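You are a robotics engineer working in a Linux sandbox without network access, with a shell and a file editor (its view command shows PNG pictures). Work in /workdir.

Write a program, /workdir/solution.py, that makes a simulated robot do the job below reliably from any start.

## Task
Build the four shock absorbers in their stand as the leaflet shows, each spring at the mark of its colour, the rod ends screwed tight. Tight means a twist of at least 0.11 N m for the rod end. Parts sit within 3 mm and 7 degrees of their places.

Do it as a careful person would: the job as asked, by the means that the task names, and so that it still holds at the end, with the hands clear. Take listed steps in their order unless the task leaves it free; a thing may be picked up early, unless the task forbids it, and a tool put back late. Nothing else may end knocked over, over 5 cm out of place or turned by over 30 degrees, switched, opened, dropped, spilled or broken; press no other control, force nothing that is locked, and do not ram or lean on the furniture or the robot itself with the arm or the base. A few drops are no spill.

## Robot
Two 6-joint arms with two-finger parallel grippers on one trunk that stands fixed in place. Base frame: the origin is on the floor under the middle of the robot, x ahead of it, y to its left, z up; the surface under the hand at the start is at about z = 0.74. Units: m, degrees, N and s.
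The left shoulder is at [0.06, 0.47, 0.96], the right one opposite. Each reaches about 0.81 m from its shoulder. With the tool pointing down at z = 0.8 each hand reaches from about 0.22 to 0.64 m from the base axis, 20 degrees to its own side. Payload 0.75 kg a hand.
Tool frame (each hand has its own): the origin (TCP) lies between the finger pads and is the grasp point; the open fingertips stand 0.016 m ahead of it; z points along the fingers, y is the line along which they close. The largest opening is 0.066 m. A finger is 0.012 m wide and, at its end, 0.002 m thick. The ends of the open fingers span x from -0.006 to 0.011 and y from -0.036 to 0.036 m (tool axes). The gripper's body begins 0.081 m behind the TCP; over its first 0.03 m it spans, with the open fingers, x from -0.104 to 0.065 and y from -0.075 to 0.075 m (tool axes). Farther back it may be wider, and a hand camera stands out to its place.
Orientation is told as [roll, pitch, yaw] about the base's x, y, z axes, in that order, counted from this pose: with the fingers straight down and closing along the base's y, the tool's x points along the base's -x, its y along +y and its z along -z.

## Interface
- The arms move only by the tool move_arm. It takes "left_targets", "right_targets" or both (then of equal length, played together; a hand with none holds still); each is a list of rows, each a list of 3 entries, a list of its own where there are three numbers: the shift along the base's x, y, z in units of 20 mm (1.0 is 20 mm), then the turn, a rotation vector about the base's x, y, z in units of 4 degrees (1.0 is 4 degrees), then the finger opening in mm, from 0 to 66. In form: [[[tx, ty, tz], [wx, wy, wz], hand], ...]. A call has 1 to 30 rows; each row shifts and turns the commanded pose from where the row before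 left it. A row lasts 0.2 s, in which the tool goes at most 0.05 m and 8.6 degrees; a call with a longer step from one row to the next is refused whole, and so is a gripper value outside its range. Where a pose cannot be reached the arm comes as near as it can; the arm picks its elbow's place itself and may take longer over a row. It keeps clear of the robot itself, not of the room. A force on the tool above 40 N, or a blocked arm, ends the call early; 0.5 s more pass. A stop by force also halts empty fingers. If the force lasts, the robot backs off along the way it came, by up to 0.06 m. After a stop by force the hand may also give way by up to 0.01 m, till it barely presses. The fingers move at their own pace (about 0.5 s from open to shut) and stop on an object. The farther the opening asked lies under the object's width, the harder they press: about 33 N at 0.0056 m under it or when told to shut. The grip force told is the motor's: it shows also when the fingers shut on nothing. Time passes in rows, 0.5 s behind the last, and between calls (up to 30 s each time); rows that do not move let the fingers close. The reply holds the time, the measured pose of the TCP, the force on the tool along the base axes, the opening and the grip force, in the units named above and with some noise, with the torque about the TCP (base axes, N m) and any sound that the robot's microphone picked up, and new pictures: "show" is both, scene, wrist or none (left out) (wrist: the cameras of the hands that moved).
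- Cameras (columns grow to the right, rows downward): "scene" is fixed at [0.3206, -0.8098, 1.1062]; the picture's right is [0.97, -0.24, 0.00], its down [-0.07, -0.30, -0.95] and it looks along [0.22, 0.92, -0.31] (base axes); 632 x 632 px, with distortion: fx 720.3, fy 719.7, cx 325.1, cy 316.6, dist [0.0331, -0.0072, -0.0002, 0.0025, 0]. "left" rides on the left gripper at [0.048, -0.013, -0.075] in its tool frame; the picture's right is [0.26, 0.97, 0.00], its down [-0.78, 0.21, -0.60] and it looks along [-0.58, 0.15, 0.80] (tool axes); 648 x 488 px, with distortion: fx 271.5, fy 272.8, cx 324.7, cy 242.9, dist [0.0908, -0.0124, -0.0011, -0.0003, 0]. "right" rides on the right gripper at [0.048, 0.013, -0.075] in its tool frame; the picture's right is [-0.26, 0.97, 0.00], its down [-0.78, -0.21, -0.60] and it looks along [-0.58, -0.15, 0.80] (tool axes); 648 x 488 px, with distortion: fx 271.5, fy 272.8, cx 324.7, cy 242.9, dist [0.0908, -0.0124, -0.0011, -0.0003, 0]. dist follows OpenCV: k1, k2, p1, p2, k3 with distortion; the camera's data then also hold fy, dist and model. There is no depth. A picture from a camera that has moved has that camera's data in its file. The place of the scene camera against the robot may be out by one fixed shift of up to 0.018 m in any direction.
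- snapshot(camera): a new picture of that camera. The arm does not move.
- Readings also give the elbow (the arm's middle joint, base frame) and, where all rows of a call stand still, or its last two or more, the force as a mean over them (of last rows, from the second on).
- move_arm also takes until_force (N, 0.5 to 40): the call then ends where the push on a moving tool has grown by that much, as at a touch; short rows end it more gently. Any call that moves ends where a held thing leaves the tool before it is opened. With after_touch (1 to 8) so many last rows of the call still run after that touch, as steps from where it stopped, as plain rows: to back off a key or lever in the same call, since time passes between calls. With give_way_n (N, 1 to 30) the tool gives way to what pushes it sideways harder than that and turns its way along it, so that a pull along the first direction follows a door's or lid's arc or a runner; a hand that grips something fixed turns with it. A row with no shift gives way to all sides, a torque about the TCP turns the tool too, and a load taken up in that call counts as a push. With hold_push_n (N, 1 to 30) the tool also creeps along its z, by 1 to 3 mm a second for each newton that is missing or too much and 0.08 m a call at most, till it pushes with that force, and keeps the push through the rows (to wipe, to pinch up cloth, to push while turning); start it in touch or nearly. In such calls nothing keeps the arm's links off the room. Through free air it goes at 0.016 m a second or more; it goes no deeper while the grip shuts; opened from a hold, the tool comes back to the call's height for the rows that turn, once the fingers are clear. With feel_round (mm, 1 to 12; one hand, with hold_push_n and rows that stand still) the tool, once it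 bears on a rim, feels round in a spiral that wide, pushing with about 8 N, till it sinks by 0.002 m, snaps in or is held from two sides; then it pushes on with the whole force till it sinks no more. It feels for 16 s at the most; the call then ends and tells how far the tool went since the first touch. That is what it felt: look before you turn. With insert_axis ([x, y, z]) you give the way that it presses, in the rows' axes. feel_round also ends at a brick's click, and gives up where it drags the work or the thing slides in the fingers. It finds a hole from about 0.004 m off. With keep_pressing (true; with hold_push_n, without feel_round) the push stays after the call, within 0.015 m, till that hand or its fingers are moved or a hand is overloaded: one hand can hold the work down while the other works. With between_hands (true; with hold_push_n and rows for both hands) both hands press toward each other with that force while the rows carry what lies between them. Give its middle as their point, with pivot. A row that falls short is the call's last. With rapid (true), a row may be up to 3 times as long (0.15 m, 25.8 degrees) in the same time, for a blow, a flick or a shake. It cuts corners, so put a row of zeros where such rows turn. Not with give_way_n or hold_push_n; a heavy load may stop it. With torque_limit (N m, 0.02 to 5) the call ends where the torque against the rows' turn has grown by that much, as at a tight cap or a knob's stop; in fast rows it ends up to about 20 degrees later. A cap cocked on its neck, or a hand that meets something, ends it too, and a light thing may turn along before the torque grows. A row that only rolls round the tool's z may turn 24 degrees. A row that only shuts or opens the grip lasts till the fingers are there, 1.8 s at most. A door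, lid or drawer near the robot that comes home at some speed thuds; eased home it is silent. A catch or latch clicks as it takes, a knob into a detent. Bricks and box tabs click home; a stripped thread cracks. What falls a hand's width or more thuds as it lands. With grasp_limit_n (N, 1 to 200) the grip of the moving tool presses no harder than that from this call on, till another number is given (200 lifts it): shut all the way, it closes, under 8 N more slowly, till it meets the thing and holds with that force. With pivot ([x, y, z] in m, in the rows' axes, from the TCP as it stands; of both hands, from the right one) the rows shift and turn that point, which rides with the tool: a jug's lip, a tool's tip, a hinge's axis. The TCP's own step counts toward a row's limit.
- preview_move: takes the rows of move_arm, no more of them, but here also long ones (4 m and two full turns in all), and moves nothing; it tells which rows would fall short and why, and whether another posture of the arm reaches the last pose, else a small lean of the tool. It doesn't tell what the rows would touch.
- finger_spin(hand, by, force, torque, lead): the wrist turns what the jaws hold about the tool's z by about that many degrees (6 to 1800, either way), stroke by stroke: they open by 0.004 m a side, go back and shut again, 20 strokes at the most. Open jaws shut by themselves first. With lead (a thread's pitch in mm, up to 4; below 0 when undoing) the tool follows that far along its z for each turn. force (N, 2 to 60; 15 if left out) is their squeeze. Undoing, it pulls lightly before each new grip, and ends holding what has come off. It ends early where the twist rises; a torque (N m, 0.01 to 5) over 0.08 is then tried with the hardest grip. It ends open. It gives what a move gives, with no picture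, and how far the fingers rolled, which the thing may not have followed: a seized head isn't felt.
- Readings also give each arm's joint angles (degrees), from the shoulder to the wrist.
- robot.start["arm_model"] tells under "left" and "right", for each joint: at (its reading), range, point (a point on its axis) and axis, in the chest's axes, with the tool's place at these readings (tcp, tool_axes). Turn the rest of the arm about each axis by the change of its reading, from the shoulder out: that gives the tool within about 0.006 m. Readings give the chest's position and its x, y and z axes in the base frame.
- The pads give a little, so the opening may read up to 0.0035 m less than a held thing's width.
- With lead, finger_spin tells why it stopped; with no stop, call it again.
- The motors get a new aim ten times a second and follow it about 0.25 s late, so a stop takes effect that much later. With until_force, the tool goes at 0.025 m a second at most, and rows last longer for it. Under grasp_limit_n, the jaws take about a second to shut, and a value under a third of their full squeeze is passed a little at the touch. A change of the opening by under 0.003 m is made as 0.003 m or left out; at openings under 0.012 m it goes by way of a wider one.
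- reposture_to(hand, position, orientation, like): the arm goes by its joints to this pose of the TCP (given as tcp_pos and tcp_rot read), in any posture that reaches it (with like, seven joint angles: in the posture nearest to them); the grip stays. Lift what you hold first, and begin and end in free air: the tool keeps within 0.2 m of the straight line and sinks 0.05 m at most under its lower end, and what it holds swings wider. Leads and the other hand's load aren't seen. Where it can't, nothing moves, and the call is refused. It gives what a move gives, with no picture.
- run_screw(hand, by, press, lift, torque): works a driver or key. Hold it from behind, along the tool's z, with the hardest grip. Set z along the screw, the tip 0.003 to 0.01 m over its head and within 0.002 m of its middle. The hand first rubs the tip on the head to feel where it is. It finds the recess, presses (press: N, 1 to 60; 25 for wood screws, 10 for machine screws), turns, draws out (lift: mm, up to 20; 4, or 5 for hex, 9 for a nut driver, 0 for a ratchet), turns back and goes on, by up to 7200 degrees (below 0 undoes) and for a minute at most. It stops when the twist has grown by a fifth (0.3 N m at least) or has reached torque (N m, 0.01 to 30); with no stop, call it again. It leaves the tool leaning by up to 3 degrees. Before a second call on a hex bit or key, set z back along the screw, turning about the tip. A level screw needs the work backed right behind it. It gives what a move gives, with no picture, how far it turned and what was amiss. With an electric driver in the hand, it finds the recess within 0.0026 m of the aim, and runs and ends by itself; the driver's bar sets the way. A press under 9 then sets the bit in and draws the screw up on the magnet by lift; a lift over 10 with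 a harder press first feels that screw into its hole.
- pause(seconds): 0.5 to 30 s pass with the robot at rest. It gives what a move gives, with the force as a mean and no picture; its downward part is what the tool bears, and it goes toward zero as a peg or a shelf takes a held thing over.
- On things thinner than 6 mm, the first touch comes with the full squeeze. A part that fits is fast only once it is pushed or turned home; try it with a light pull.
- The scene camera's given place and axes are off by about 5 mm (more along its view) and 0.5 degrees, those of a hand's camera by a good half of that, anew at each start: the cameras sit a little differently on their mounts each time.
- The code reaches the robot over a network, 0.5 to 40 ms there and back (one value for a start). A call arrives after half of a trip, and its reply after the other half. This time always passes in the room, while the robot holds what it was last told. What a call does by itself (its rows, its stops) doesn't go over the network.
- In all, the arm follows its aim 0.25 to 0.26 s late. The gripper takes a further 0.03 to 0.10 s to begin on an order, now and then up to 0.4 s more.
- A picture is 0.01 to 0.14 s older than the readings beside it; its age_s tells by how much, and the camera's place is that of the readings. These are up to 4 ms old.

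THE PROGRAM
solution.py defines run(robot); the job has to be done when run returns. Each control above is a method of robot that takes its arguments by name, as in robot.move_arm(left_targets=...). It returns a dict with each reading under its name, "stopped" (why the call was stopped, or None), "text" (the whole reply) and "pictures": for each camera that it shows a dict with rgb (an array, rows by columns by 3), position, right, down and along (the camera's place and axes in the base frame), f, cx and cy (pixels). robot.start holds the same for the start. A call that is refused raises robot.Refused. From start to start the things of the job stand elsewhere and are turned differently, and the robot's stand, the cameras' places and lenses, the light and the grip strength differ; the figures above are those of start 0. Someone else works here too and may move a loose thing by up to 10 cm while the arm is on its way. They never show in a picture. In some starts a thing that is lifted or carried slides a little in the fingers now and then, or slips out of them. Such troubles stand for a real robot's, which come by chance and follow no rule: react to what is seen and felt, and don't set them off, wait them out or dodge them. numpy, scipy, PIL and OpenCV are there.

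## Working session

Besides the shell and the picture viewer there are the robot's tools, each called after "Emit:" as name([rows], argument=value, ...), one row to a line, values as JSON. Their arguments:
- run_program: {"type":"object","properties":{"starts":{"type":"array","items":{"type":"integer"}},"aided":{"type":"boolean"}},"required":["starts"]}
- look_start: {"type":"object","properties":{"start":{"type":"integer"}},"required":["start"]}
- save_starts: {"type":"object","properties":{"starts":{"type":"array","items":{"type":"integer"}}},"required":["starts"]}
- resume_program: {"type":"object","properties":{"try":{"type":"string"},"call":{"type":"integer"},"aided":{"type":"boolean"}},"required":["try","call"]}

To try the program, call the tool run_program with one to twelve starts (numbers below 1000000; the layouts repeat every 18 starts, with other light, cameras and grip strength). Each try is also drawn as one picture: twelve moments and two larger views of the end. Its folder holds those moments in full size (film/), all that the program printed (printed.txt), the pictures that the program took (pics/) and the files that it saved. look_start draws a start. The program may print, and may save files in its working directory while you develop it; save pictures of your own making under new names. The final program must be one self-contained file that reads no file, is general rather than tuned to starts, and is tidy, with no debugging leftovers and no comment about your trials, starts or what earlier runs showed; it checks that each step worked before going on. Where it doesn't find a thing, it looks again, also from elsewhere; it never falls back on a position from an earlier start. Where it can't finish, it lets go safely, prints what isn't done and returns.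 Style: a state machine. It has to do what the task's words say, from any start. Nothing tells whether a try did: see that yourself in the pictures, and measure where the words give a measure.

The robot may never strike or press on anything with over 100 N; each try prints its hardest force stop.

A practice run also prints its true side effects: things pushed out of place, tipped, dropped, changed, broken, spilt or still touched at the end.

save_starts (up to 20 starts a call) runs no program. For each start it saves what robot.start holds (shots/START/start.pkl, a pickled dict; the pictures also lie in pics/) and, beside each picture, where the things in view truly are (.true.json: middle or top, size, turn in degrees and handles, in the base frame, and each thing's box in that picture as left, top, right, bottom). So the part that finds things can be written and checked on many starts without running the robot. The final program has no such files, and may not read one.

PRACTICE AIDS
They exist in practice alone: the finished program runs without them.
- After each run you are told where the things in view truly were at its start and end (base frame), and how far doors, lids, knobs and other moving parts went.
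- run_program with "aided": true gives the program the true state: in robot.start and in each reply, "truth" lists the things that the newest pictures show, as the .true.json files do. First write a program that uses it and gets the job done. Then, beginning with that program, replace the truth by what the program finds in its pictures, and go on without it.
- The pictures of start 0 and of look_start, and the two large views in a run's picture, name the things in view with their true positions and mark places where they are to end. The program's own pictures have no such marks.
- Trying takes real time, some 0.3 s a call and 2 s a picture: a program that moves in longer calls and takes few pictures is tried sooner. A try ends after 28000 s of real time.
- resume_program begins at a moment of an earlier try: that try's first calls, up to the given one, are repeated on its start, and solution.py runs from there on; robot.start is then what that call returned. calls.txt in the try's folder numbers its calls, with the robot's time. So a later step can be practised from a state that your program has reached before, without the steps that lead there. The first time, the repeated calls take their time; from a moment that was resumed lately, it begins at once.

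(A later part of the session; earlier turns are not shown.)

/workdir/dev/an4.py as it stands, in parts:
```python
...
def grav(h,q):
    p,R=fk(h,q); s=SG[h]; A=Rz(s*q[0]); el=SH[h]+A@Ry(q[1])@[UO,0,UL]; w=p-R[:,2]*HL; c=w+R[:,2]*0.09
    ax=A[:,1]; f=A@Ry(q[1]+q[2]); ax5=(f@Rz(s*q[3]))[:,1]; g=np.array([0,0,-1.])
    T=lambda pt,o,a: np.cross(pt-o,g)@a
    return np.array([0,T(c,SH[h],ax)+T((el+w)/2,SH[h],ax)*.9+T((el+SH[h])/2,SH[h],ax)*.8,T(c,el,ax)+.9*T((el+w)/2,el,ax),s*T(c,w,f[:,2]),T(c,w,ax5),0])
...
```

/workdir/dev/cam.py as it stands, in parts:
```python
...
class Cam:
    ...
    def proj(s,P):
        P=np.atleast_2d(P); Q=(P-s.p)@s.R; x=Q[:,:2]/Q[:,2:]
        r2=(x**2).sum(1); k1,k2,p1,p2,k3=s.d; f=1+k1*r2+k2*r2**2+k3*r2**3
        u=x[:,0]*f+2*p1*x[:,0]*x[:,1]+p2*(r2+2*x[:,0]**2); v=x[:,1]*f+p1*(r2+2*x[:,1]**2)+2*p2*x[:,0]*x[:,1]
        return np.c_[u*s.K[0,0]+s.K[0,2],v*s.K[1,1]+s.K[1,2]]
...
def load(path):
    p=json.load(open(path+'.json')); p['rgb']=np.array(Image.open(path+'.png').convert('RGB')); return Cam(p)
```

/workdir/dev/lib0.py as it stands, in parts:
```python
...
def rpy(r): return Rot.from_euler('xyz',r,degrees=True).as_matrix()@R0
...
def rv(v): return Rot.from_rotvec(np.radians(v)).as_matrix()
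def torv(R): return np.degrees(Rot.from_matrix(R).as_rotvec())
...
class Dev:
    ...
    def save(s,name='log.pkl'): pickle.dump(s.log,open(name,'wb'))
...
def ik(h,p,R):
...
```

```bash
cd /workdir; cat dev/standfit.py; cat dev/an4.py; cat dev/fingerfit.py; cat dev/e5.py
```

```text
from cam import *
from lib0 import rpy,ik,fk,Rz,JJ
from scipy.optimize import least_squares
import glob
def samp(img,uv):
    uv=uv.astype('f4'); return cv2.remap(img,uv[...,0],uv[...,1],cv2.INTER_LINEAR,borderMode=cv2.BORDER_REPLICATE)
def fingermask(rgb):
    g=cv2.GaussianBlur(rgb.max(2),(0,0),1.5); m=cv2.morphologyEx((g<np.percentile(g,20)+18).astype('u1'),cv2.MORPH_OPEN,np.ones((9,9)))
    n,l=cv2.connectedComponents(m); k=set(l[250:480,3])|set(l[200:480,-4])|set(l[-3,:]); k.discard(0)
    return cv2.dilate(np.isin(l,list(k)).astype('u1'),np.ones((11,11)))
NAMES='px0 px1 py zp lx0 lx1 ly0 ly1 bx by zb sx sy'.split()
G0=np.array([-.0413,.0408,.104,.004,-.0388,-.0217,.006,.090,.0175,.0977,.0164,.004,.00655])
def rect(x0,x1,y0,y1,z,n,vec):
    o=[]
    for a,b,out in(((x0,y0),(x0,y1),(-1,0)),((x1,y0),(x1,y1),(1,0)),((x0,y0),(x1,y0),(0,-1)),((x0,y1),(x1,y1),(0,1))):
        m=n[0] if out[0] else n[1]; t=(np.arange(m)+1)/(m+1)
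        P=np.c_[a[0]+t*(b[0]-a[0]),a[1]+t*(b[1]-a[1]),np.full(m,z)]
        o.append(np.c_[P,np.tile([*out,0],(m,1)),np.tile(vec,(m,1))])
    return np.vstack(o)
def model(G):
    px0,px1,py,zp,lx0,lx1,ly0,ly1,bx,by,zb,sx,sy=G
    o=[rect(lx0,lx1,ly0,ly1,zp,(20,6),[0,.5,.5]),rect(lx0,lx1,-ly1,-ly0,zp,(20,6),[0,0,1]),rect(px0,px1,-py,py,zp,(24,12),[0,0,-1]),rect(-bx,bx,-by,by,zb,(24,5),[-.33,-.33,-.33])]
    for y in(-.072,-.024,.024,.072): o.append(rect(-sx,sx,y-sy,y+sy,zb,(4,2),[.33,.33,.33]))
    return np.vstack(o)
def edges(c,img,fm,P,O,vec,rad):
    T=np.cross(O,[0,0,1]); uv=c.proj(P); t=c.proj(P+T*1e-4)-uv; t/=np.linalg.norm(t,axis=1)[:,None]; n=t[:,::-1]*[1,-1]
    n*=np.sign(((c.proj(P+O*1e-4)-uv)*n).sum(1))[:,None]
    s=np.arange(-rad-1,rad+1.01,0.5)
    pr=sum(samp(img,uv[:,None]+n[:,None]*s[:,None]+t[:,None]*k) for k in(-1,0,1))/3
    pr=(pr*vec[:,None]).sum(2); g=pr[:,2:]-pr[:,:-2]; s=s[1:-1]
    i=np.argmax((g*np.exp(-.5*(s/rad)**2))[:,1:-1],1)+1; k=np.arange(len(i)); a,b,d=g[k,i-1],g[k,i],g[k,i+1]
    off=s[i]+.5*np.clip((a-d)/(2*(a-2*b+d)-1e-9),-1,1); q=uv+n*off[:,None]
    ok=(b>4)&(b>=a)&(b>=d)&(samp(fm,q[None])[0]==0)&(q>3).all(1)&(q<[644,484]).all(1)&((P-c.p)@c.R[:,2]>0.02)
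    return q,n,ok
def moved(c,p0,Ra,x):
    c.p=p0+x[:3]/1000; c.R=Rot.from_rotvec(np.radians(x[3:6])).as_matrix()@Ra
def fit(c,S,G):
    img=c.rgb.astype('f4'); fm=fingermask(c.rgb); M=model(G); P=M[:,:3]+S; p0,Ra=c.p.copy(),c.R.copy()
    f=cv2.GaussianBlur(img,(0,0),1)+8; red=np.clip(np.log(f[...,0]/f[...,1])*1.0-.3,0,.8); yel=np.clip(np.log(f[...,1]/f[...,2])-.6,0,.8)*(red<.2)
    Q=np.array([[x,y,G[3]] for x in(-.036,-.030,-.024) for y in np.linspace(.008,.088,12)])
    Qo=np.array([[x,y,G[3]] for x in(-.041,-.019) for y in np.linspace(.008,.088,12)]+[[x,y,G[3]] for x in(-.036,-.030,-.024) for y in(0.001,.095)])
    best=(-9,0)
    D=np.array([[a,b,0] for a in np.arange(-.04,.041,.002) for b in np.arange(-.04,.041,.002)])
    for yaw in np.arange(-9,10,1.5):
      for sc in(.9,1,1.1):
        sco=0
        for im,sg in((red,1),(yel,-1)):
            for q,w in((Q,1),(Qo,-1)):
                W=(sc*q*[1,sg,1])@Rz(np.radians(yaw)).T+S; u=c.proj((W[None]+D[:,None]).reshape(-1,3)).reshape(len(D),-1,2)
                sco=sco+w*samp(im,u).mean(1)
        i=np.argmax(sco)
        if sco[i]>best[0]: best=(sco[i],yaw,D[i],sc)
    _,yaw,d,sc=best; A=Rz(np.radians(-yaw)); c.p=A@(p0-S-d)/sc+S; c.R=A@Ra
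    x=np.r_[(c.p-p0)*1000,0,0,-yaw]
    for rad in(9,6,4,2.5,2):
        moved(c,p0,Ra,x); q,n,ok=edges(c,img,fm,P,M[:,3:6],M[:,6:],rad)
        def r(x):
            moved(c,p0,Ra,x); return np.r_[((c.proj(P[ok])-q[ok])*n[ok]).sum(1),x[:3]/100,x[3:]/30]
        o=least_squares(r,x,loss='cauchy',f_scale=rad/5); x=o.x
    moved(c,p0,Ra,x)
    return dict(x=x,q=q,n=n,ok=ok,res=np.median(abs(o.fun)),p0=p0,R0=Ra,inl=(abs(o.fun)<.7).sum())
def views(run):
    L=pickle.load(open(run+'/log.pkl','rb')); o=[]
    d=[t['centre'] for t in L[2]['rep']['truth'] if 'damper' in t['name']]
    s=int(run.split('start')[1]); d=min([t['centre'] for t in json.load(open(f'../shots/{s%18}/pics/000_scene.true.json'))['things'] if 'damper' in t['name']],key=lambda c:c[1])
    S=np.array([d[0]-0.002,d[1]-0.136,0.749])
    for l in L:
        if l['tag']=='view':
            for h,p in l['rep']['pictures'].items(): o.append((h,Cam(p),l,S))
    return o
if __name__=='__main__':
    V=[v for s in(0,3,6,10) for v in views(f'../runs/004_start{s}')]; G=G0.copy()
    raw=[(v[1].p.copy(),v[1].R.copy()) for v in V]
    for it in range(1):
        F=[]
        for (h,c,l,S),(p,R) in zip(V,raw):
            c.p,c.R=p.copy(),R.copy(); F.append(fit(c,S,G))
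        print(np.array([f['inl'] for f in F]),np.median([f['res'] for f in F]))
        for k in range(4):
            H=np.zeros((14,14)); b=np.zeros(14); Js=[]
            for (h,c,l,S),f in zip(V,F):
                def r(z):
                    moved(c,f['p0'],f['R0'],f['x']+z[:6]); return ((c.proj(model(G+z[6:19]/1000)[f['ok'],:3]+S)-f['q'][f['ok']])*f['n'][f['ok']]).sum(1)+z[19]*np.sign(model(G)[f['ok'],8])
                r0=r(np.zeros(20)); Jm=np.array([(r(e*.01)-r0)/.01 for e in np.eye(20)]).T; w=1/(1+(r0/.4)**2)*(f['inl']>100)+1e-9
                A=Jm.T@(Jm*w[:,None]); g=Jm.T@(r0*w); Ai=np.linalg.inv(A[:6,:6]+1e-9*np.eye(6)); Js.append((Ai,A,g))
                H+=A[6:,6:]-A[6:,:6]@Ai@A[:6,6:]; b+=g[6:]-A[6:,:6]@Ai@g[:6]
            H[3,3]+=1e9; d=-np.linalg.solve(H+1e-6*np.eye(14),b); G=G+d[:13]/1000
            for f,(Ai,A,g) in zip(F,Js): f['x']=f['x']-Ai@(g[:6]+A[:6,6:]@d)
        print(dict(zip(NAMES,(G*1000).round(2).tolist())),'bleed',d[13])
    out=[]
    for (h,c,l,S),f in zip(V,F):
        moved(c,f['p0'],f['R0'],f['x']); out.append(dict(h=h,f=f,p=c.p,R=c.R,S=S,rep={k:v for k,v in l['rep'].items() if k!='pictures'},cmd=l['cmd']))
    pickle.dump((G,out),open('standfit.pkl','wb'))
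    W=[]
    for i in(3,15,40,80):
        c=V[i][1]; im=cv2.resize(c.rgb,None,fx=2,fy=2,interpolation=cv2.INTER_CUBIC)
        for u,o in zip(c.proj(model(G)[:,:3]+V[i][3]),F[i]['ok']): cv2.circle(im,tuple(int(a*2+1) for a in u),1,(0,255,0) if o else(255,0,255),-1)
        W.append(im[:560,200:1100])
    Image.fromarray(np.vstack([np.hstack(W[:2]),np.hstack(W[2:])])).save('/tmp/a.png')
from lib0 import *
from scipy.optimize import least_squares
np.set_printoptions(precision=2,suppress=True,linewidth=200,formatter={'float':lambda x:'%6.2f'%x})
G,O=pickle.load(open('standfit.pkl','rb'))
def grav(h,q):
    p,R=fk(h,q); s=SG[h]; A=Rz(s*q[0]); el=SH[h]+A@Ry(q[1])@[UO,0,UL]; w=p-R[:,2]*HL; c=w+R[:,2]*0.09
    ax=A[:,1]; f=A@Ry(q[1]+q[2]); ax5=(f@Rz(s*q[3]))[:,1]; g=np.array([0,0,-1.])
    T=lambda pt,o,a: np.cross(pt-o,g)@a
    return np.array([0,T(c,SH[h],ax)+T((el+w)/2,SH[h],ax)*.9+T((el+SH[h])/2,SH[h],ax)*.8,T(c,el,ax)+.9*T((el+w)/2,el,ax),s*T(c,w,f[:,2]),T(c,w,ax5),0])
def pred(v,x):
    h=v['h']; r=v['rep']; p,R=np.array(r[h+'_tcp_pos']),rpy(r[h+'_tcp_rot']); q=ik(h,p,R); qc=ik(h,*v['cmd'][h]); f=v['f']
    dq=x[:6]+np.r_[0,x[15:19],0]*grav(h,q)[:]+np.r_[0,x[19:21],0,0,0]*np.degrees(qc-q)
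    p2,R2=fk(h,q+np.radians(dq)); cp=R.T@(f['p0']-p)+x[6:9]/1000; cR=rv(x[9:12])@R.T@f['R0']
    return p2+R2@cp+x[12:15]/1000,R2@cR
for name,sig in(('mount',[1e-3]*6+[5]*3+[5]*3+[3]*3+[1e-3]*6),('+joint',[2]*6+[5]*3+[5]*3+[1,1,1]+[1e-3]*6),('+grav',[2]*6+[5]*3+[5]*3+[1]*3+[2,2,5,5]+[1e-3]*2),('+flex',[2]*6+[5]*3+[5]*3+[1]*3+[2,2,5,5]+[.3]*2)):
  print(name); sig=np.array(sig)
  for k in range(0,96,12):
    V=[v for v in O[k:k+12] if v['f']['inl']>150]
    def res(x):
        o=[]
        for v in V:
            p,R=pred(v,x); d=v['R']@R.T; S=v['S']; o.append(np.r_[(v['p']+d@(S-p)-S)*1000,torv(d)*5])
        return np.array(o)
    o=least_squares(lambda x:np.r_[res(x).ravel()/.4,x/sig],np.zeros(21),loss='soft_l1'); r=res(o.x)
    print(' ',V[0]['h'][0],np.sqrt((r**2).mean(0))/[1,1,1,5,5,5], *( (o.x[:6],o.x[6:12],o.x[12:15],o.x[15:]) if name=='+flex' else ()))
from cam import *
from lib0 import rpy,rv
from standfit import samp
from scipy.optimize import least_squares
np.set_printoptions(precision=2,suppress=True,linewidth=200,formatter={'float':lambda x:'%6.2f'%x})
def toolcam(rep,h):
    c=Cam(rep['pictures'][h]); p,R=np.array(rep[h+'_tcp_pos']),rpy(rep[h+'_tcp_rot']); c.p=R.T@(c.p-p); c.R=R.T@c.R; return c
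V=[];M={}
for l in pickle.load(open('../runs/005_start10/log.pkl','rb')):
    if l['tag']=='open':
        for h in('left','right'):
            w=l['rep'][h+'_grip_width']
            if w>0.03: V.append([(10,h),toolcam(l['rep'],h),w])
for s in range(18):
    r=pickle.load(open(f'../shots/{s}/start.pkl','rb'))
    for h in('left','right'): V.append([(s,h),toolcam(r,h),r[h+'_grip_width']])
print([v[2] for v in V[:6]])
for h in('left','right'):
    P=np.array([v[1].p for v in V if v[0][1]==h]); print(h,P.mean(0)*1000,P.std(0)*1000)
    R=Rot.from_matrix([v[1].R for v in V if v[0][1]==h]); m=R.mean(); print(np.round(m.as_matrix(),4).tolist(),np.degrees((R*m.inv()).as_rotvec()).std(0))
    for v in V:
        if v[0][1]==h: v[1].p=P.mean(0); v[1].R=m.as_matrix()
K=sorted({v[0] for v in V})
# B(x,y) C(x,y) zt A(x) A2(x,y) D(x,y)
G=np.array([-3.,0.5,-20,4.5,16,4,6,1,18,12])
def pts(G,w):
    G=G/1000; o=[];n=[]
    for sg in(1,-1):
        B=[G[0],G[1],G[4]];C=[G[2],G[3],-.04];A=[G[6],G[1],G[4]];A2=[G[6],G[1]+.0005,G[4]];D=[G[8],G[9],-.015]
        for a,b,m,out in((B,C,24,[-1,-1,0]),(B,A,5,[0,-1,.5]),(A2,D,16,[1,.5,1])):
            t=np.linspace(.04,.96,m)[:,None] if m>5 else np.linspace(.25,.8,m)[:,None]; P=np.array(a)*(1-t)+np.array(b)*t; P[:,1]+=w/2
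            o.append(np.c_[P*[1,sg,1],np.tile((np.array(b)-a)*[1,sg,1],(m,1)),np.tile(np.array(out)*[1,sg,1],(m,1))])
    return np.vstack(o)
raw=[(v[1].p.copy(),v[1].R.copy()) for v in V]
X=np.zeros((len(K),6))
def setc(i,x): V[i][1].p=raw[i][0]+x[:3]/1000; V[i][1].R=rv(x[3:])@raw[i][1]
for rad in(22,22,14,8,4,2,2):
    E=[]
    for i,(k,c,w) in enumerate(V):
        setc(i,X[K.index(k)]); m=pts(G,w); P=m[:,:3]; uv=c.proj(P); t=c.proj(P+m[:,3:6]*1e-3)-uv; t/=np.linalg.norm(t,axis=1)[:,None]; n=t[:,::-1]*[1,-1]
        n*=np.sign(((c.proj(P+m[:,6:]*1e-4)-uv)*n).sum(1))[:,None]; s=np.arange(-rad-1,rad+1.01,.5); img=c.rgb.astype('f4').mean(2)
        pr=sum(samp(img,uv[:,None]+n[:,None]*s[:,None]+t[:,None]*j) for j in(-1,0,1))/3
        g=pr[:,2:]-pr[:,:-2]; s=s[1:-1]; sc=g/(pr[:,:-2]+20) if rad>2 else g; j=np.argmax(sc[:,1:-1],1)+1; r=np.arange(len(j)); a,b,d=g[r,j-1],g[r,j],g[r,j+1]
        q=uv+n*(s[j]+.5*np.clip((a-d)/(2*(a-2*b+d)-1e-9),-1,1))[:,None]; ok=(b>6)&(q>3).all(1)&(q<[644,484]).all(1); E.append((q,n,ok))
    def res(z,i):
        setc(i,z[:6]); q,n,ok=E[i]; return ((V[i][1].proj(pts(z[6:],V[i][2])[ok,:3])-q[ok])*n[ok]).sum(1)
    for it in range(6):
        N=len(K)*6+10; H=np.zeros((N,N)); b=np.zeros(N); rr=[]
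        for i in range(len(V)):
            k=K.index(V[i][0]); z=np.r_[X[k],G]; r0=res(z,i); J=np.array([(res(z+e*.01,i)-r0)/.01 for e in np.eye(16)]).T; w=1/(1+(r0/(rad/5))**2)/(rad/5)**2*(3 if i<6 else 1)
            ix=np.r_[k*6:k*6+6,N-10:N]; H[np.ix_(ix,ix)]+=J.T@(J*w[:,None]); b[ix]+=J.T@(r0*w); rr+=list(abs(r0))
        pw=np.r_[np.tile([1/4]*3+[1/.3]*3,len(K)),np.zeros(10)]; H+=np.diag(pw+1e-3); b+=pw*np.r_[X.ravel(),G]
        H[-6,-6]+=1e9*(rad>8);H[-9,-9]+=1e9*(rad>8); H[-10:,-10:]+=np.eye(10)*.1; d=-np.linalg.solve(H,b); X+=d[:-10].reshape(-1,6); G=G+d[-10:]
    print(rad,G,np.median(rr))
print(X.std(0)); print(X[:8])
pickle.dump((K,X,G),open('fingerfit.pkl','wb'))
W=[]
for i in(0,5,8):
    k,c,w=V[i]; setc(i,X[K.index(k)]); im=c.rgb.copy()
    for u in c.proj(pts(G,w)[:,:3]): cv2.circle(im,tuple(int(a+.5) for a in u),1,(0,255,0),-1)
    W.append(im)
Image.fromarray(np.hstack(W)).save('/tmp/a.png')
def run(robot):
    D=Dev(robot); h='right'
    repo(D,h,np.array([0.42,-0.12,0.93]),toolR(44,35))
    def mv(tag,rows,**k):
        for r in rows: D.cmd[h][0]=D.cmd[h][0]+np.array(r)/1000
        D.note(tag,robot.move_arm(right_targets=[[[a/20 for a in r],[0,0,0],66] for r in rows],**k))
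    mv('pre',[[0,0,-10]]*2)
    for i in range(3): mv('zero',[[0,0,0]])
    for i in range(8): mv('tiny',[[0,0,-0.01]])
    for i in range(8): mv('0.3',[[0,0,-0.3]])
    for i in range(6): mv('1+0',[[0,0,-1],[0,0,0],[0,0,0]])
    for i in range(6): mv('10x.3',[[0,0,-0.3]]*10)
    mv('up',[[0,0,20]]*3); mv('pre',[[0,0,-10]]*2)
    for i in range(6): mv('until',[[0,0,-3]],until_force=30)
    for i in range(6): mv('5',[[0,0,-5]])
    for i in range(3): D.note('pause',robot.pause(seconds=2))
    D.save()
```

View /workdir/start0/pics/000_scene.png

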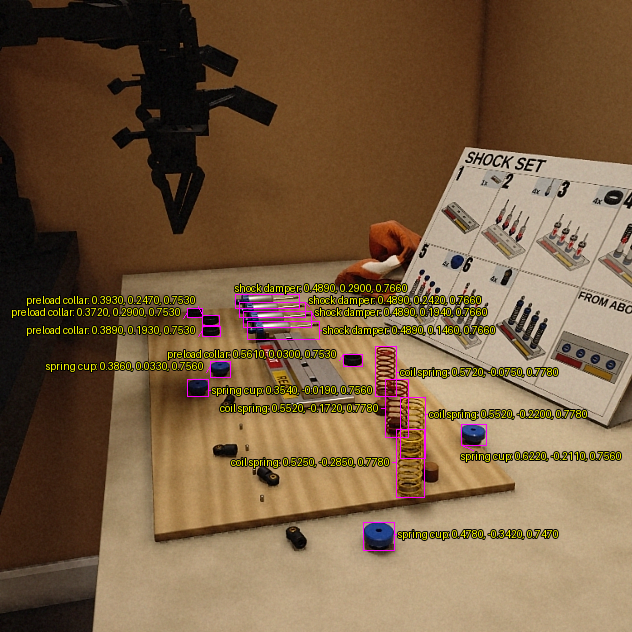

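```bash
cd /workdir; ls runs/00*/pics | head -120; cat dev/crops.py; cat dev/e4.py dev/e3.py; cat shots/0/pics/000_scene.true.json | head -60
```

```text
runs/002_start0/pics:
000_left.json
000_left.png
000_right.json
000_right.png
000_scene.json
000_scene.png
001_right.json
001_right.png
060_right.json
060_right.png
062_right.json
062_right.png
063_right.json
063_right.png
066_right.json
066_right.png
068_left.json
068_left.png
070_left.json
070_left.png
071_left.json
071_left.png
072_left.json
072_left.png
073_left.json
073_left.png
073_scene.json
073_scene.png

runs/003_start0/pics:
000_left.json
000_left.png
000_right.json
000_right.png
000_scene.json
000_scene.png
016_left.json
016_left.png
016_right.json
016_right.png
032_left.json
032_left.png
032_right.json
032_right.png
034_left.json
034_left.png
034_right.json
034_right.png
038_left.json
038_left.png
038_right.json
038_right.png
042_left.json
042_left.png
042_right.json
042_right.png
052_left.json
052_left.png
052_right.json
052_right.png
055_left.json
055_left.png
055_right.json
055_right.png
066_left.json
066_left.png
066_right.json
066_right.png
068_left.json
068_left.png
068_right.json
068_right.png

runs/003_start3/pics:
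000_left.json
000_left.png
000_right.json
000_right.png
000_scene.json
000_scene.png
016_left.json
016_left.png
016_right.json
016_right.png
032_left.json
032_left.png
032_right.json
032_right.png
034_left.json
034_left.png
034_right.json
034_right.png
038_left.json
038_left.png
038_right.json
038_right.png
041_left.json
041_left.png
041_right.json
041_right.png
051_left.json
051_left.png
051_right.json
051_right.png
054_left.json
054_left.png
054_right.json
054_right.png
065_left.json
065_left.png
065_right.json
065_right.png
067_left.json
067_left.png
067_right.json
067_right.png

runs/004_start0/pics:
000_left.json
from standfit import *
G,O=pickle.load(open('standfit.pkl','rb'))
V=[(s,v) for s in(0,3,6,10) for v in views(f'../runs/004_start{s}')]
best={}
for (s,(h,c,l,S)),o in zip(V,O):
    c.p,c.R=o['p'],o['R']; fm=fingermask(c.rgb)
    for t in l['rep']['truth']:
        P=np.array(t['centre']); u=c.proj(P)[0]; d=np.linalg.norm(P-c.p); r=t['size'][2]/2+.008
        if (P-c.p)@c.R[:,2]<.03: continue
        m=r/d*290
        if min(u)>m*.8 and u[0]<648-m*.8 and u[1]<488-m and not fm[int(u[1]),int(u[0])]: best.setdefault(t['name'],[]).append((d/(c.rgb.mean()/100)**.5,c,P,max(r,.018)))
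W=[]
for n,L in best.items():
    L.sort(key=lambda a:a[0]); row=[]
    for d,c,P,r in L[:5]:
        d=np.linalg.norm(P-c.p); f=(P-c.p)/d; a=np.cross(f,[0,0,1]); a/=np.linalg.norm(a); b=np.cross(f,a); g=np.linspace(-r,r,380)
        uv=c.proj((P+a*g[None,:,None]+b*g[:,None,None]).reshape(-1,3)).reshape(380,380,2).astype('f4')
        im=cv2.remap(c.rgb,uv[...,0],uv[...,1],cv2.INTER_CUBIC); cv2.circle(im,(190,190),2,(0,255,0),-1); row.append(im)
    W.append(np.hstack(row+[row[0]*0]*(5-len(row))))
Image.fromarray(np.vstack(W)).save('/tmp/a.png'); print(list(best))
def run(robot):
    D=Dev(robot)
    park={'left':np.array([0.36,0.05,0.98]),'right':np.array([0.42,-0.40,0.95])}
    for h in('right','left'):
        repo(D,h,park[h],toolR(0,0))
    for g in(66,52,38,24,12,0):
        D.g['left']=D.g['right']=g
        D.note('open',robot.move_arm(left_targets=[[[0,0,0],[0,0,0],g]]*4,right_targets=[[[0,0,0],[0,0,0],g]]*4,show='wrist'))
    D.go('left',[0.36,0.0,0.95],toolR(-30,0),g=30)
    D.go('right',[0.36,-0.11,0.93],toolR(90,40),g=66,hold=2,show='wrist',tag='side')
    for a in(0,-45,-90):
        D.go('left',[0.36,0.0,0.95],toolR(a,0),g=30,hold=2); D.note('side',robot.snapshot(camera='right'))
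    print(D.last.keys())
    D.save()
def run(robot):
    D=Dev(robot); t0=time.time()
    d=[t['centre'] for t in robot.start['truth'] if 'damper' in t['name']]; d=min(d,key=lambda c:c[1])
    S=np.array([d[0]-0.01,d[1]-0.136,0.76])
    rng=np.random.default_rng(int(abs(robot.start['left_tcp_pos'][1])*1e4))
    park={'left':np.array([0.30,0.40,1.0]),'right':np.array([0.30,-0.40,1.0])}
    for h in('right','left'):
        repo(D,h,park[h],toolR(0,0)); D.pr(h,'repo')
    for h in('right','left'):
        V=[]
        while len(V)<12:
            R=toolR(SG[h]*rng.uniform(-10,80),rng.uniform(0,45),rng.uniform(-50,50))
            v=np.array([rng.uniform(-0.5,-0.1),rng.uniform(-0.3,0.3)-0.12*SG[h],1]); v/=np.linalg.norm(v)
            p=S-R@(CAMP[h]+v*rng.uniform(0.17,0.33))
            if p[2]>0.86 and (p+R@[0.065,0,-0.081])[2]>0.88 and okq(h,p,R) and abs(ik(h,p,R)[3])<1.2: V.append((p,R))
        V.sort(key=lambda a:ik(h,*a)[5])
        for p,R in V:
            D.go(h,p,R,step=0.045,astep=8,hold=2,show='wrist',tag='view'); D.pr(h)
        D.go(h,park[h],toolR(0,0),step=0.045)
    print('time',time.time()-t0)
    D.save()
{"time_s": 0.0, "things": [{"name": "shock damper", "centre": [0.489, 0.146, 0.766], "size": [0.024, 0.024, 0.105], "yaw": -90.0, "tilt": 90, "foot_top_z": [0.754, 0.778], "box": [247, 321, 319, 339]}, {"name": "preload collar", "centre": [0.389, 0.193, 0.753], "size": [0.024, 0.024, 0.009], "yaw": -85.0, "tilt": 0, "foot_top_z": [0.749, 0.758], "box": [202, 326, 220, 336]}, {"name": "coil spring", "centre": [0.572, -0.075, 0.778], "size": [0.023, 0.023, 0.058], "yaw": -75.0, "tilt": 0, "foot_top_z": [0.749, 0.807], "box": [375, 346, 396, 396]}, {"name": "spring cup", "centre": [0.386, 0.033, 0.756], "size": [0.023, 0.023, 0.014], "yaw": 118.0, "tilt":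 0, "foot_top_z": [0.749, 0.763], "box": [210, 361, 230, 377]}, {"name": "shock damper", "centre": [0.489, 0.194, 0.766], "size": [0.024, 0.024, 0.105], "yaw": -90.0, "tilt": 90, "foot_top_z": [0.754, 0.778], "box": [243, 311, 311, 327]}, {"name": "preload collar", "centre": [0.561, 0.03, 0.753], "size": [0.024, 0.024, 0.009], "yaw": 138.0, "tilt": 0, "foot_top_z": [0.749, 0.758], "box": [343, 354, 362, 366]}, {"name": "coil spring", "centre": [0.552, -0.172, 0.778], "size": [0.023, 0.023, 0.058], "yaw": -90.0, "tilt": 0, "foot_top_z": [0.749, 0.807], "box": [385, 379, 408, 437]}, {"name": "spring cup", "centre": [0.354, -0.019, 0.756], "size": [0.023, 0.023, 0.014], "yaw": -120.0, "tilt": 0, "foot_top_z": [0.749, 0.763], "box": [187, 379, 208, 396]}, {"name": "shock damper", "centre": [0.489, 0.242, 0.766], "size": [0.024, 0.024, 0.105], "yaw": -90.0, "tilt": 90, "foot_top_z": [0.754, 0.778], "box": [239, 302, 305, 317]}, {"name": "preload collar", "centre": [0.393, 0.247, 0.753], "size": [0.024, 0.024, 0.009], "yaw": 37.0, "tilt": 0, "foot_top_z": [0.749, 0.758], "box": [202, 315, 219, 325]}, {"name": "coil spring", "centre": [0.552, -0.22, 0.778], "size": [0.023, 0.023, 0.058], "yaw": -90.0, "tilt": 0, "foot_top_z": [0.749, 0.807], "box": [400, 397, 425, 458]}, {"name": "spring cup", "centre": [0.622, -0.211, 0.756], "size": [0.023, 0.023, 0.014], "yaw": -2.0, "tilt": 0, "foot_top_z": [0.749, 0.763], "box": [461, 424, 486, 445]}, {"name": "shock damper", "centre": [0.489, 0.29, 0.766], "size": [0.024, 0.024, 0.105], "yaw": -90.0, "tilt": 90, "foot_top_z": [0.754, 0.778], "box": [235, 294, 299, 308]}, {"name": "preload collar", "centre": [0.372, 0.29, 0.753], "size": [0.024, 0.024, 0.009], "yaw": -90.0, "tilt": 0, "foot_top_z": [0.749, 0.758], "box": [187, 308, 202, 317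]}, {"name": "coil spring", "centre": [0.525, -0.285, 0.778], "size": [0.023, 0.023, 0.058], "yaw": 163.0, "tilt": 0, "foot_top_z": [0.749, 0.807], "box": [396, 429, 424, 497]}, {"name": "spring cup", "centre": [0.478, -0.342, 0.747], "size": [0.023, 0.023, 0.014], "yaw": -9.0, "tilt": 0, "foot_top_z": [0.74, 0.754], "box": [363, 522, 394, 550]}]}
```

View /workdir/start0/pics/000_right.png

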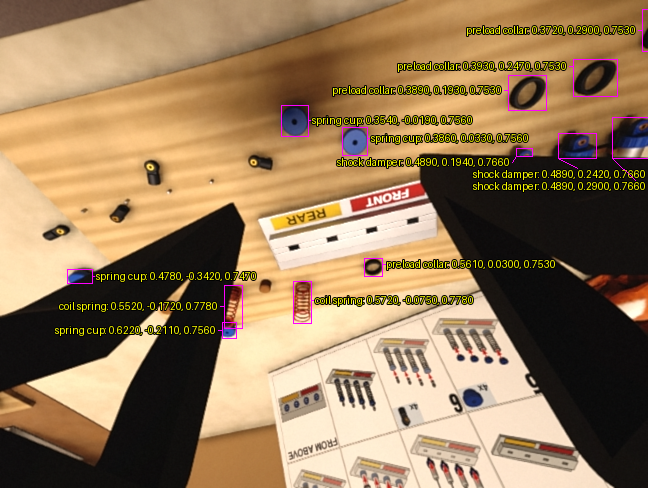

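```bash
cd /workdir; ls runs/005_start10/pics/*.png | tail -8; ls runs/005_start10/film | head -20; python -c "
from PIL import Image
import numpy as np,glob
f=sorted(glob.glob('runs/005_start10/pics/*right.png'))[-3:]
W=[(255*(np.array(Image.open(x).convert('RGB'))/255.)**0.55).astype('u1') for x in f]
Image.fromarray(np.hstack(W)[::-1,::-1]).save('/tmp/a.png')
W=[(255*(np.array(Image.open(f'shots/{s}/pics/000_scene.png').convert('RGB'))/255.)**0.6).astype('u1') for s in (0,1,2,4,5,8)]
print([w.shape for w in W])
Image.fromarray(np.vstack([np.hstack(W[:3]),np.hstack(W[3:])])).save('/tmp/b.png')
"
```

```text
runs/005_start10/pics/008_left.png
runs/005_start10/pics/008_right.png
runs/005_start10/pics/009_left.png
runs/005_start10/pics/009_right.png
runs/005_start10/pics/012_right.png
runs/005_start10/pics/015_right.png
runs/005_start10/pics/017_right.png
runs/005_start10/pics/020_right.png
00_0s.png
01_0s.png
02_6s.png
03_6s.png
04_12s.png
05_12s.png
06_17s.png
07_17s.png
08_24s.png
09_24s.png
10_24s.png
11_24s.png
[(632, 632, 3), (632, 632, 3), (632, 632, 3), (632, 632, 3), (632, 632, 3), (632, 632, 3)]
```

View /tmp/a.png

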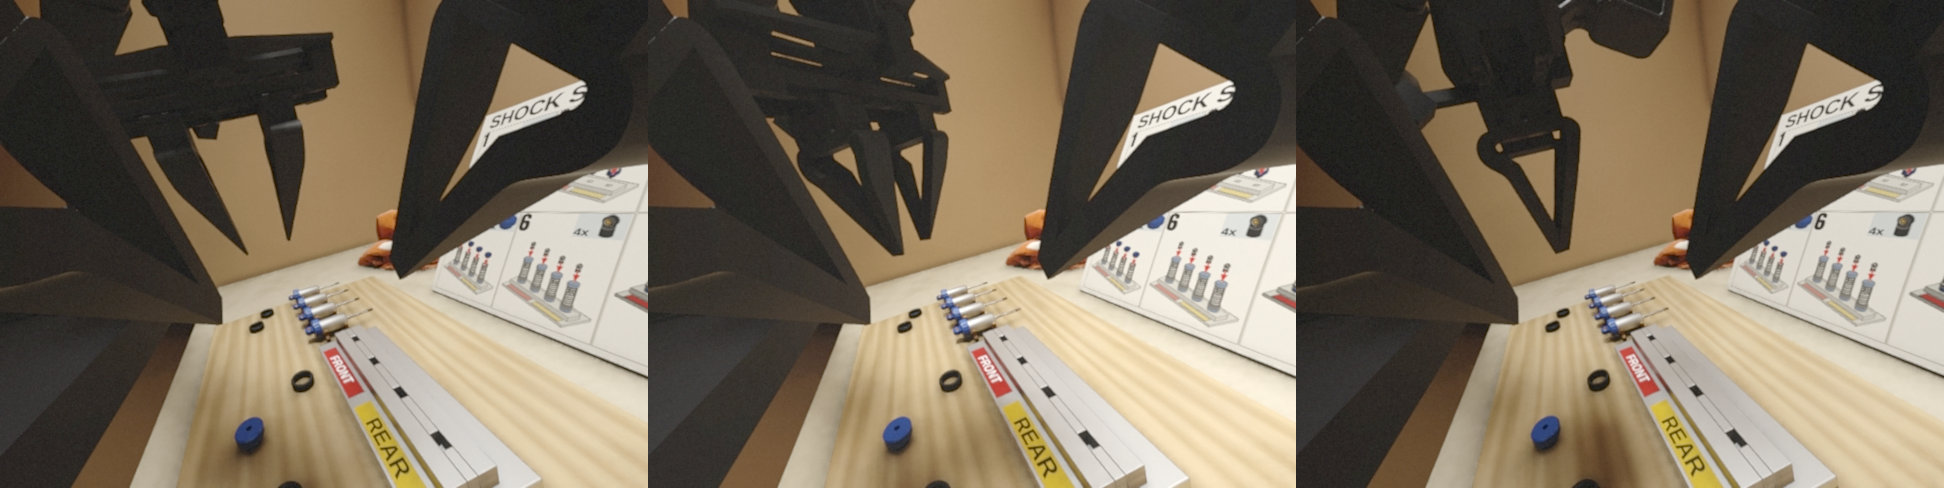

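View /tmp/b.png

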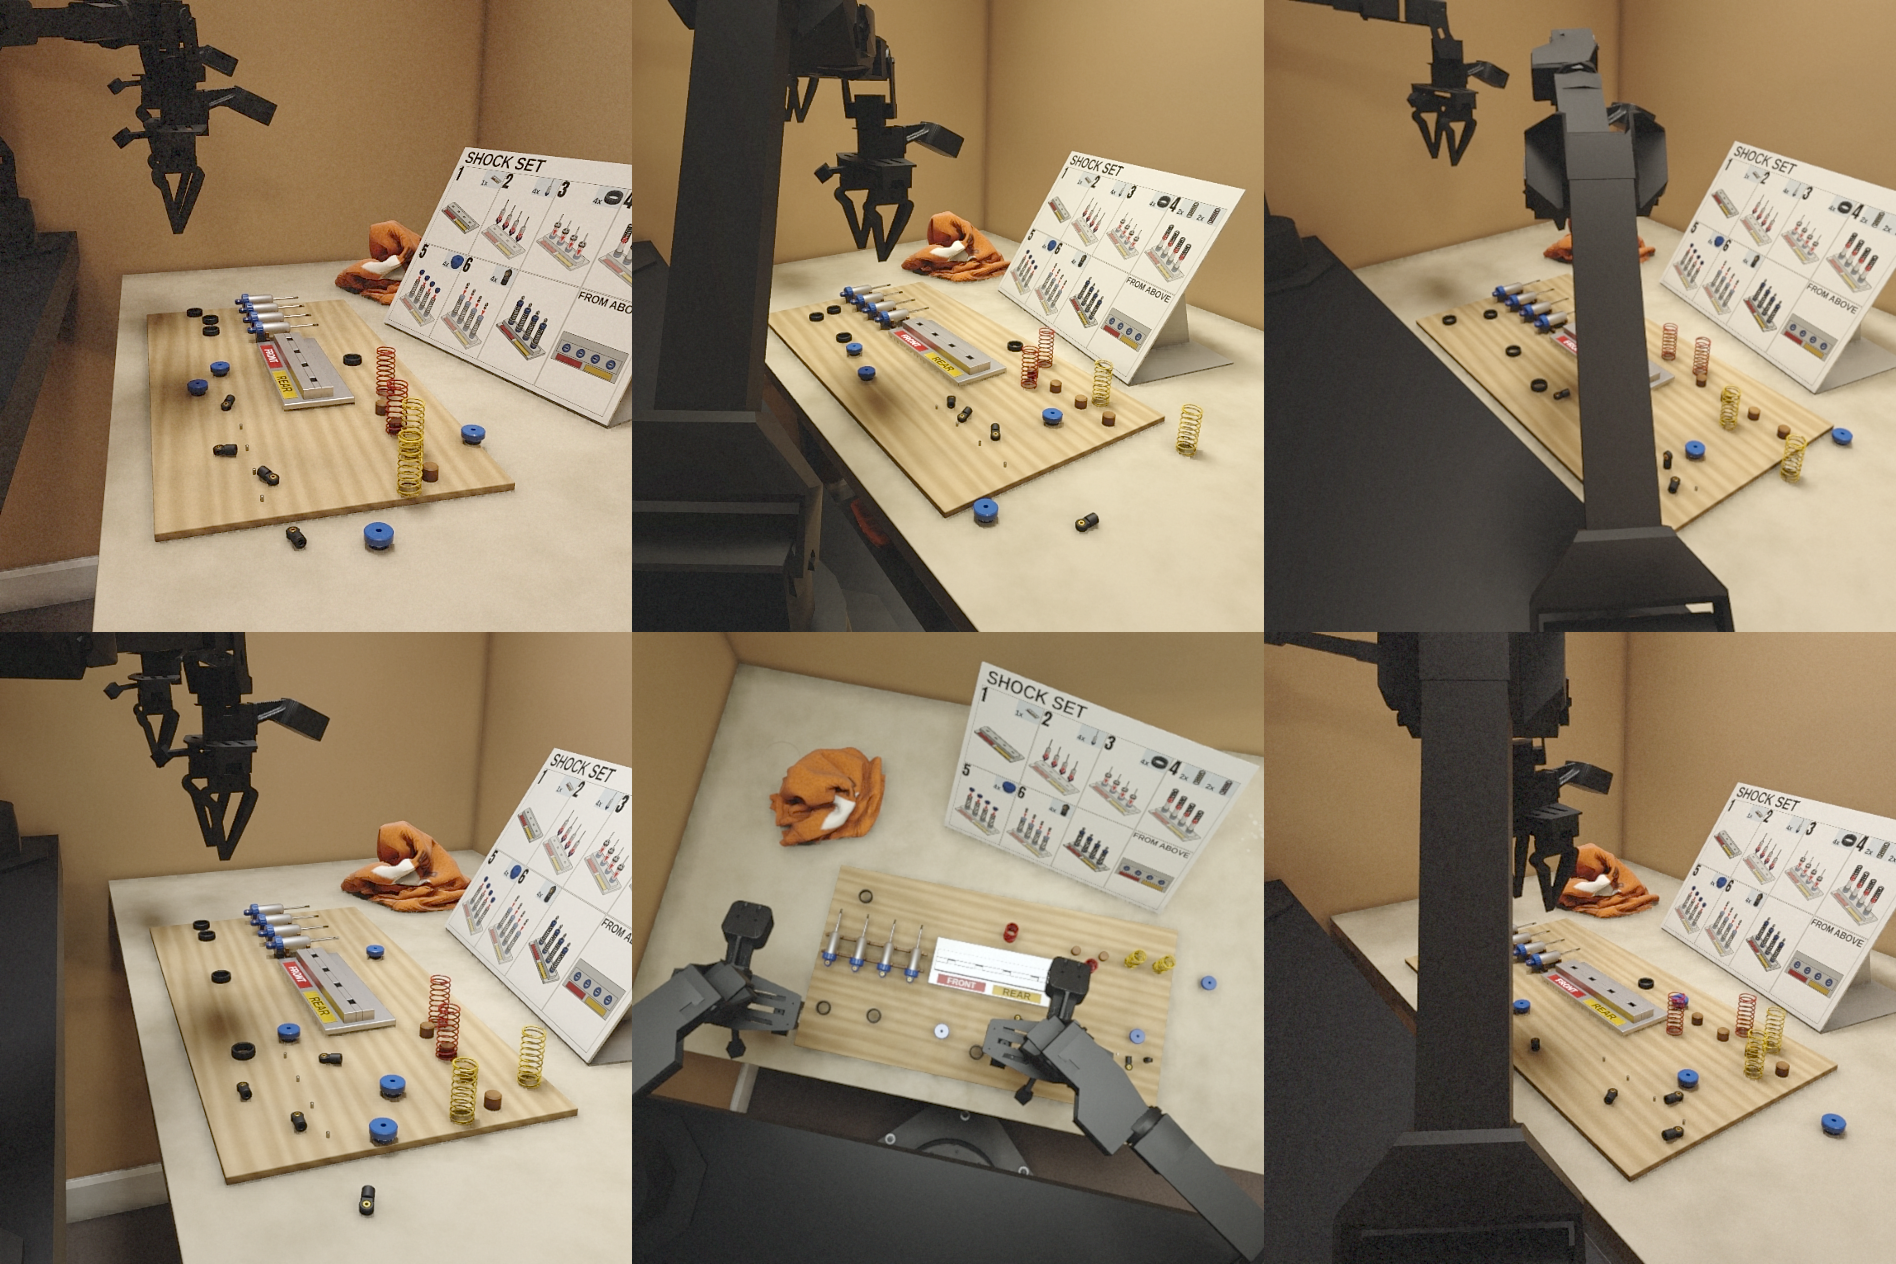

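```bash
cd /workdir/dev; cat > /tmp/g.py <<'E'
import sys; sys.path.insert(0,'/workdir/dev')
from cam import *
from lib0 import rpy
W=[]
for s,h,ax in((0,'right',0),(4,'right',0),(5,'right',2)):
    r=pickle.load(open(f'/workdir/shots/{s}/start.pkl','rb')); c=Cam(r['pictures']['scene']); p,R=np.array(r[h+'_tcp_pos']),rpy(r[h+'_tcp_rot'])
    a=np.arange(-130,130,.4); b=np.arange(-220,40,.4); A,B=np.meshgrid(a,b)
    P=np.stack([A,0*A,B],-1) if ax==0 else np.stack([A,B+90,0*A-110],-1)
    uv=c.proj(P.reshape(-1,3)/1000@R.T+p).reshape(*A.shape,2).astype('f4')
    im=(255*(cv2.remap(c.rgb,uv[...,0],uv[...,1],cv2.INTER_CUBIC)/255.)**.5).astype('u1')
    for k in range(-120,130,20):
        x=int((k+130)/.4); cv2.line(im,(x,0),(x,649),(0,255,0) if k else(255,0,0),1); cv2.putText(im,str(k),(x+1,12),0,.4,(255,255,255))
    for k in range(-220,40,20):
        y=int((k+220)/.4); cv2.line(im,(0,y),(649,y),(0,255,0) if k else(255,0,0),1); cv2.putText(im,str(k if ax==0 else k+90),(1,y-2),0,.4,(255,255,255))
    W.append(im)
Image.fromarray(np.hstack(W)).save('/tmp/a.png')
E
python /tmp/g.py
```

```text
(no output)
```

View /tmp/a.png

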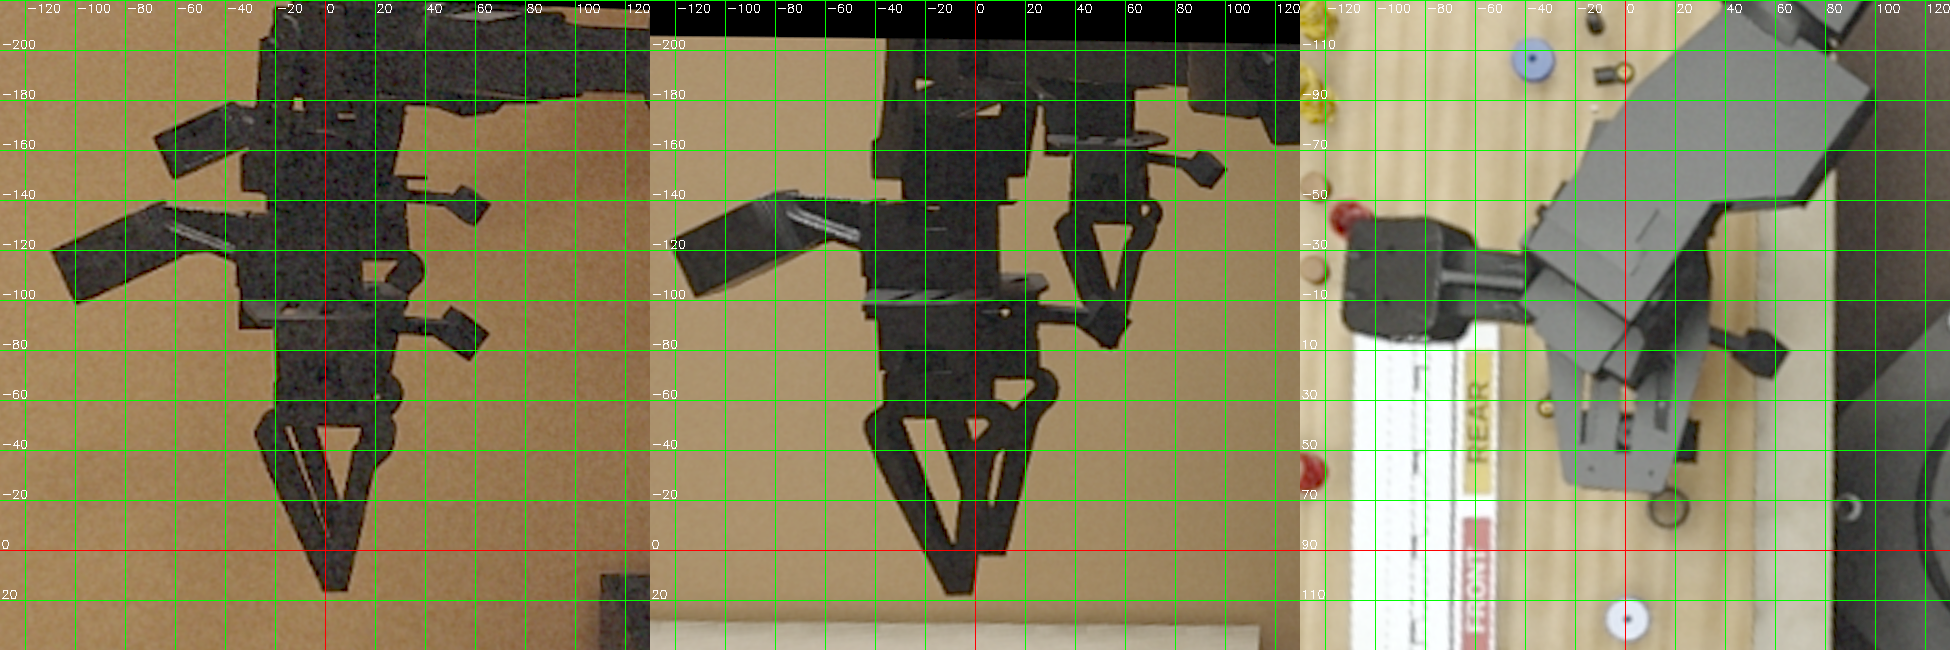

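```bash
cd /workdir/dev; df -h /workdir | tail -1
cat > /tmp/f.py <<'E'
import sys; sys.path.insert(0,'/workdir/dev')
from lib0 import *
import glob
exec(open('/workdir/dev/an4.py').read().split("def pred")[0].split("G,O=pickle.load(open('standfit.pkl','rb'))")[1])
for run in sorted(glob.glob('/workdir/runs/004*')):
    L=pickle.load(open(run+'/log.pkl','rb'))
    for h in('left','right'):
        X=[];prev=None
        for l in L:
            r=l['rep']; q=ik(h,np.array(r[h+'_tcp_pos']),rpy(r[h+'_tcp_rot'])); qc=ik(h,*l['cmd'][h])
            if l['tag']=='view' and h in r['pictures'] and prev is not None:
                pa,pb=prev,l['cmd'][h]; pm=pb[0]+(pa[0]-pb[0])*.1; Rm=rv(torv(pa[1]@pb[1].T)*.1)@pb[1]; qm=ik(h,pm,Rm)
                X.append((np.degrees(qc-q),grav(h,q),np.degrees(qc-qm)))
            prev=l['cmd'][h]
        lag,g,d=map(np.array,zip(*X)); o=[]
        for j in range(6):
            k=abs(d[:,j])>.25; A=np.c_[g[k,j],np.sign(d[k,j])]; x=np.linalg.lstsq(A,lag[k,j],rcond=None)[0]; o.append('%5.2f %4.2f (%.2f)'%(*x,(A@x-lag[k,j]).std()))
        print(run[-7:],h[0],' | '.join(o))
print(g.mean(0)); print({k:v for k,v in r.items() if k not in('pictures','truth','text')})
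print({k:v for k,v in r['pictures'][h].items() if k!='rgb'} if h in r['pictures'] else '')
E
python /tmp/f.py; cat ../runs/005_start10/calls.txt | cut -c1-150
```

```text
/dev/vda        252G  1.7G   80G   3% /
_start0 l  0.00 -0.03 (0.19) | -1.60 0.80 (0.49) | -0.59 0.40 (0.75) | -9.67 0.25 (0.29) |  1.47 0.17 (0.42) |  0.00 0.27 (0.31)
_start0 r  0.00 -0.06 (0.15) | -1.22 0.62 (0.35) | -0.70 0.48 (0.51) | -3.82 0.09 (0.17) | -14.25 0.10 (0.41) |  0.00 0.02 (0.24)
start10 l  0.00 0.04 (0.12) | -1.38 0.78 (0.26) | -0.30 0.36 (0.48) | -11.49 0.24 (0.31) | -15.29 0.24 (0.28) |  0.00 0.43 (0.40)
start10 r  0.00 0.04 (0.13) | -1.26 0.77 (0.19) | -1.11 0.37 (0.43) | -4.04 0.05 (0.19) | -2.51 0.22 (0.32) |  0.00 0.09 (0.23)
_start3 l  0.00 0.09 (0.20) | -1.11 0.85 (0.16) | -1.23 0.60 (0.36) | -7.32 0.26 (0.21) | -15.31 0.29 (0.35) |  0.00 0.46 (0.31)
_start3 r  0.00 -0.02 (0.11) | -1.13 0.82 (0.26) | -1.66 0.52 (0.38) | -4.07 0.03 (0.23) | -1.36 0.33 (0.28) |  0.00 -0.03 (0.26)
_start6 l  0.00 0.05 (0.07) | -1.32 0.83 (0.21) | -1.07 0.46 (0.33) | -23.08 0.04 (0.32) | -2.13 0.15 (0.31) |  0.00 0.33 (0.29)
_start6 r  0.00 -0.01 (0.13) | -1.09 0.86 (0.26) | -1.62 0.45 (0.44) | -7.20 0.11 (0.19) | -0.50 0.29 (0.20) |  0.00 0.10 (0.30)
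[0.     0.9507 0.4324 0.0081 0.0196 0.    ]
{'stopped': None, 'clock': 51.2, 'left_tcp_pos': [0.2986, 0.3987, 0.9892], 'left_tcp_rot': [0.2, 1.4, 0.3], 'left_ft_force': [0.6, 0.0, -5.9], 'left_moment': [-0.17, -0.13, 0.05], 'left_grip_width': 0.0659, 'left_gripper_force': 0.0, 'left_joint angles': [16.5, -18.1, 0.0, 122.6, 0.2, 77.0, 16.6], 'left_elbow': [0.0249, 0.4802, 1.264], 'right_tcp_pos': [0.2989, -0.3999, 0.9937], 'right_tcp_rot': [-0.4, 0.8, -0.1], 'right_ft_force': [2.7, 1.0, -1.5], 'right_moment': [-0.02, -0.11, -0.01], 'right_grip_width': 0.0659, 'right_gripper_force': 0.0, 'right_joint angles': [16.5, -18.6, 0.0, 122.1, -0.2, 77.5, 16.6], 'right_elbow': [0.022, -0.4809, 1.263], "left joints allow a turn about the tool's z of": [190.0, -150.0], 'chest position': [-0.0, 0.0, 0.96], 'chest axes': [[1.0, 0.0, 0.0], [0.0, 1.0, 0.0], [0.0, 0.0, 1.0]]}

1 1.8 s reposture_to
2 3.1 s reposture_to
3 4.5 s move_arm
4 6.0 s move_arm
5 7.6 s move_arm
6 9.2 s move_arm
7 10.7 s move_arm
8 12.1 s move_arm
9 13.7 s move_arm
10 17.4 s move_arm
11 19.4 s move_arm
12 19.4 s snapshot
13 21.7 s move_arm
14 21.7 s snapshot
15 24.1 s move_arm
16 24.1 s snapshot
```

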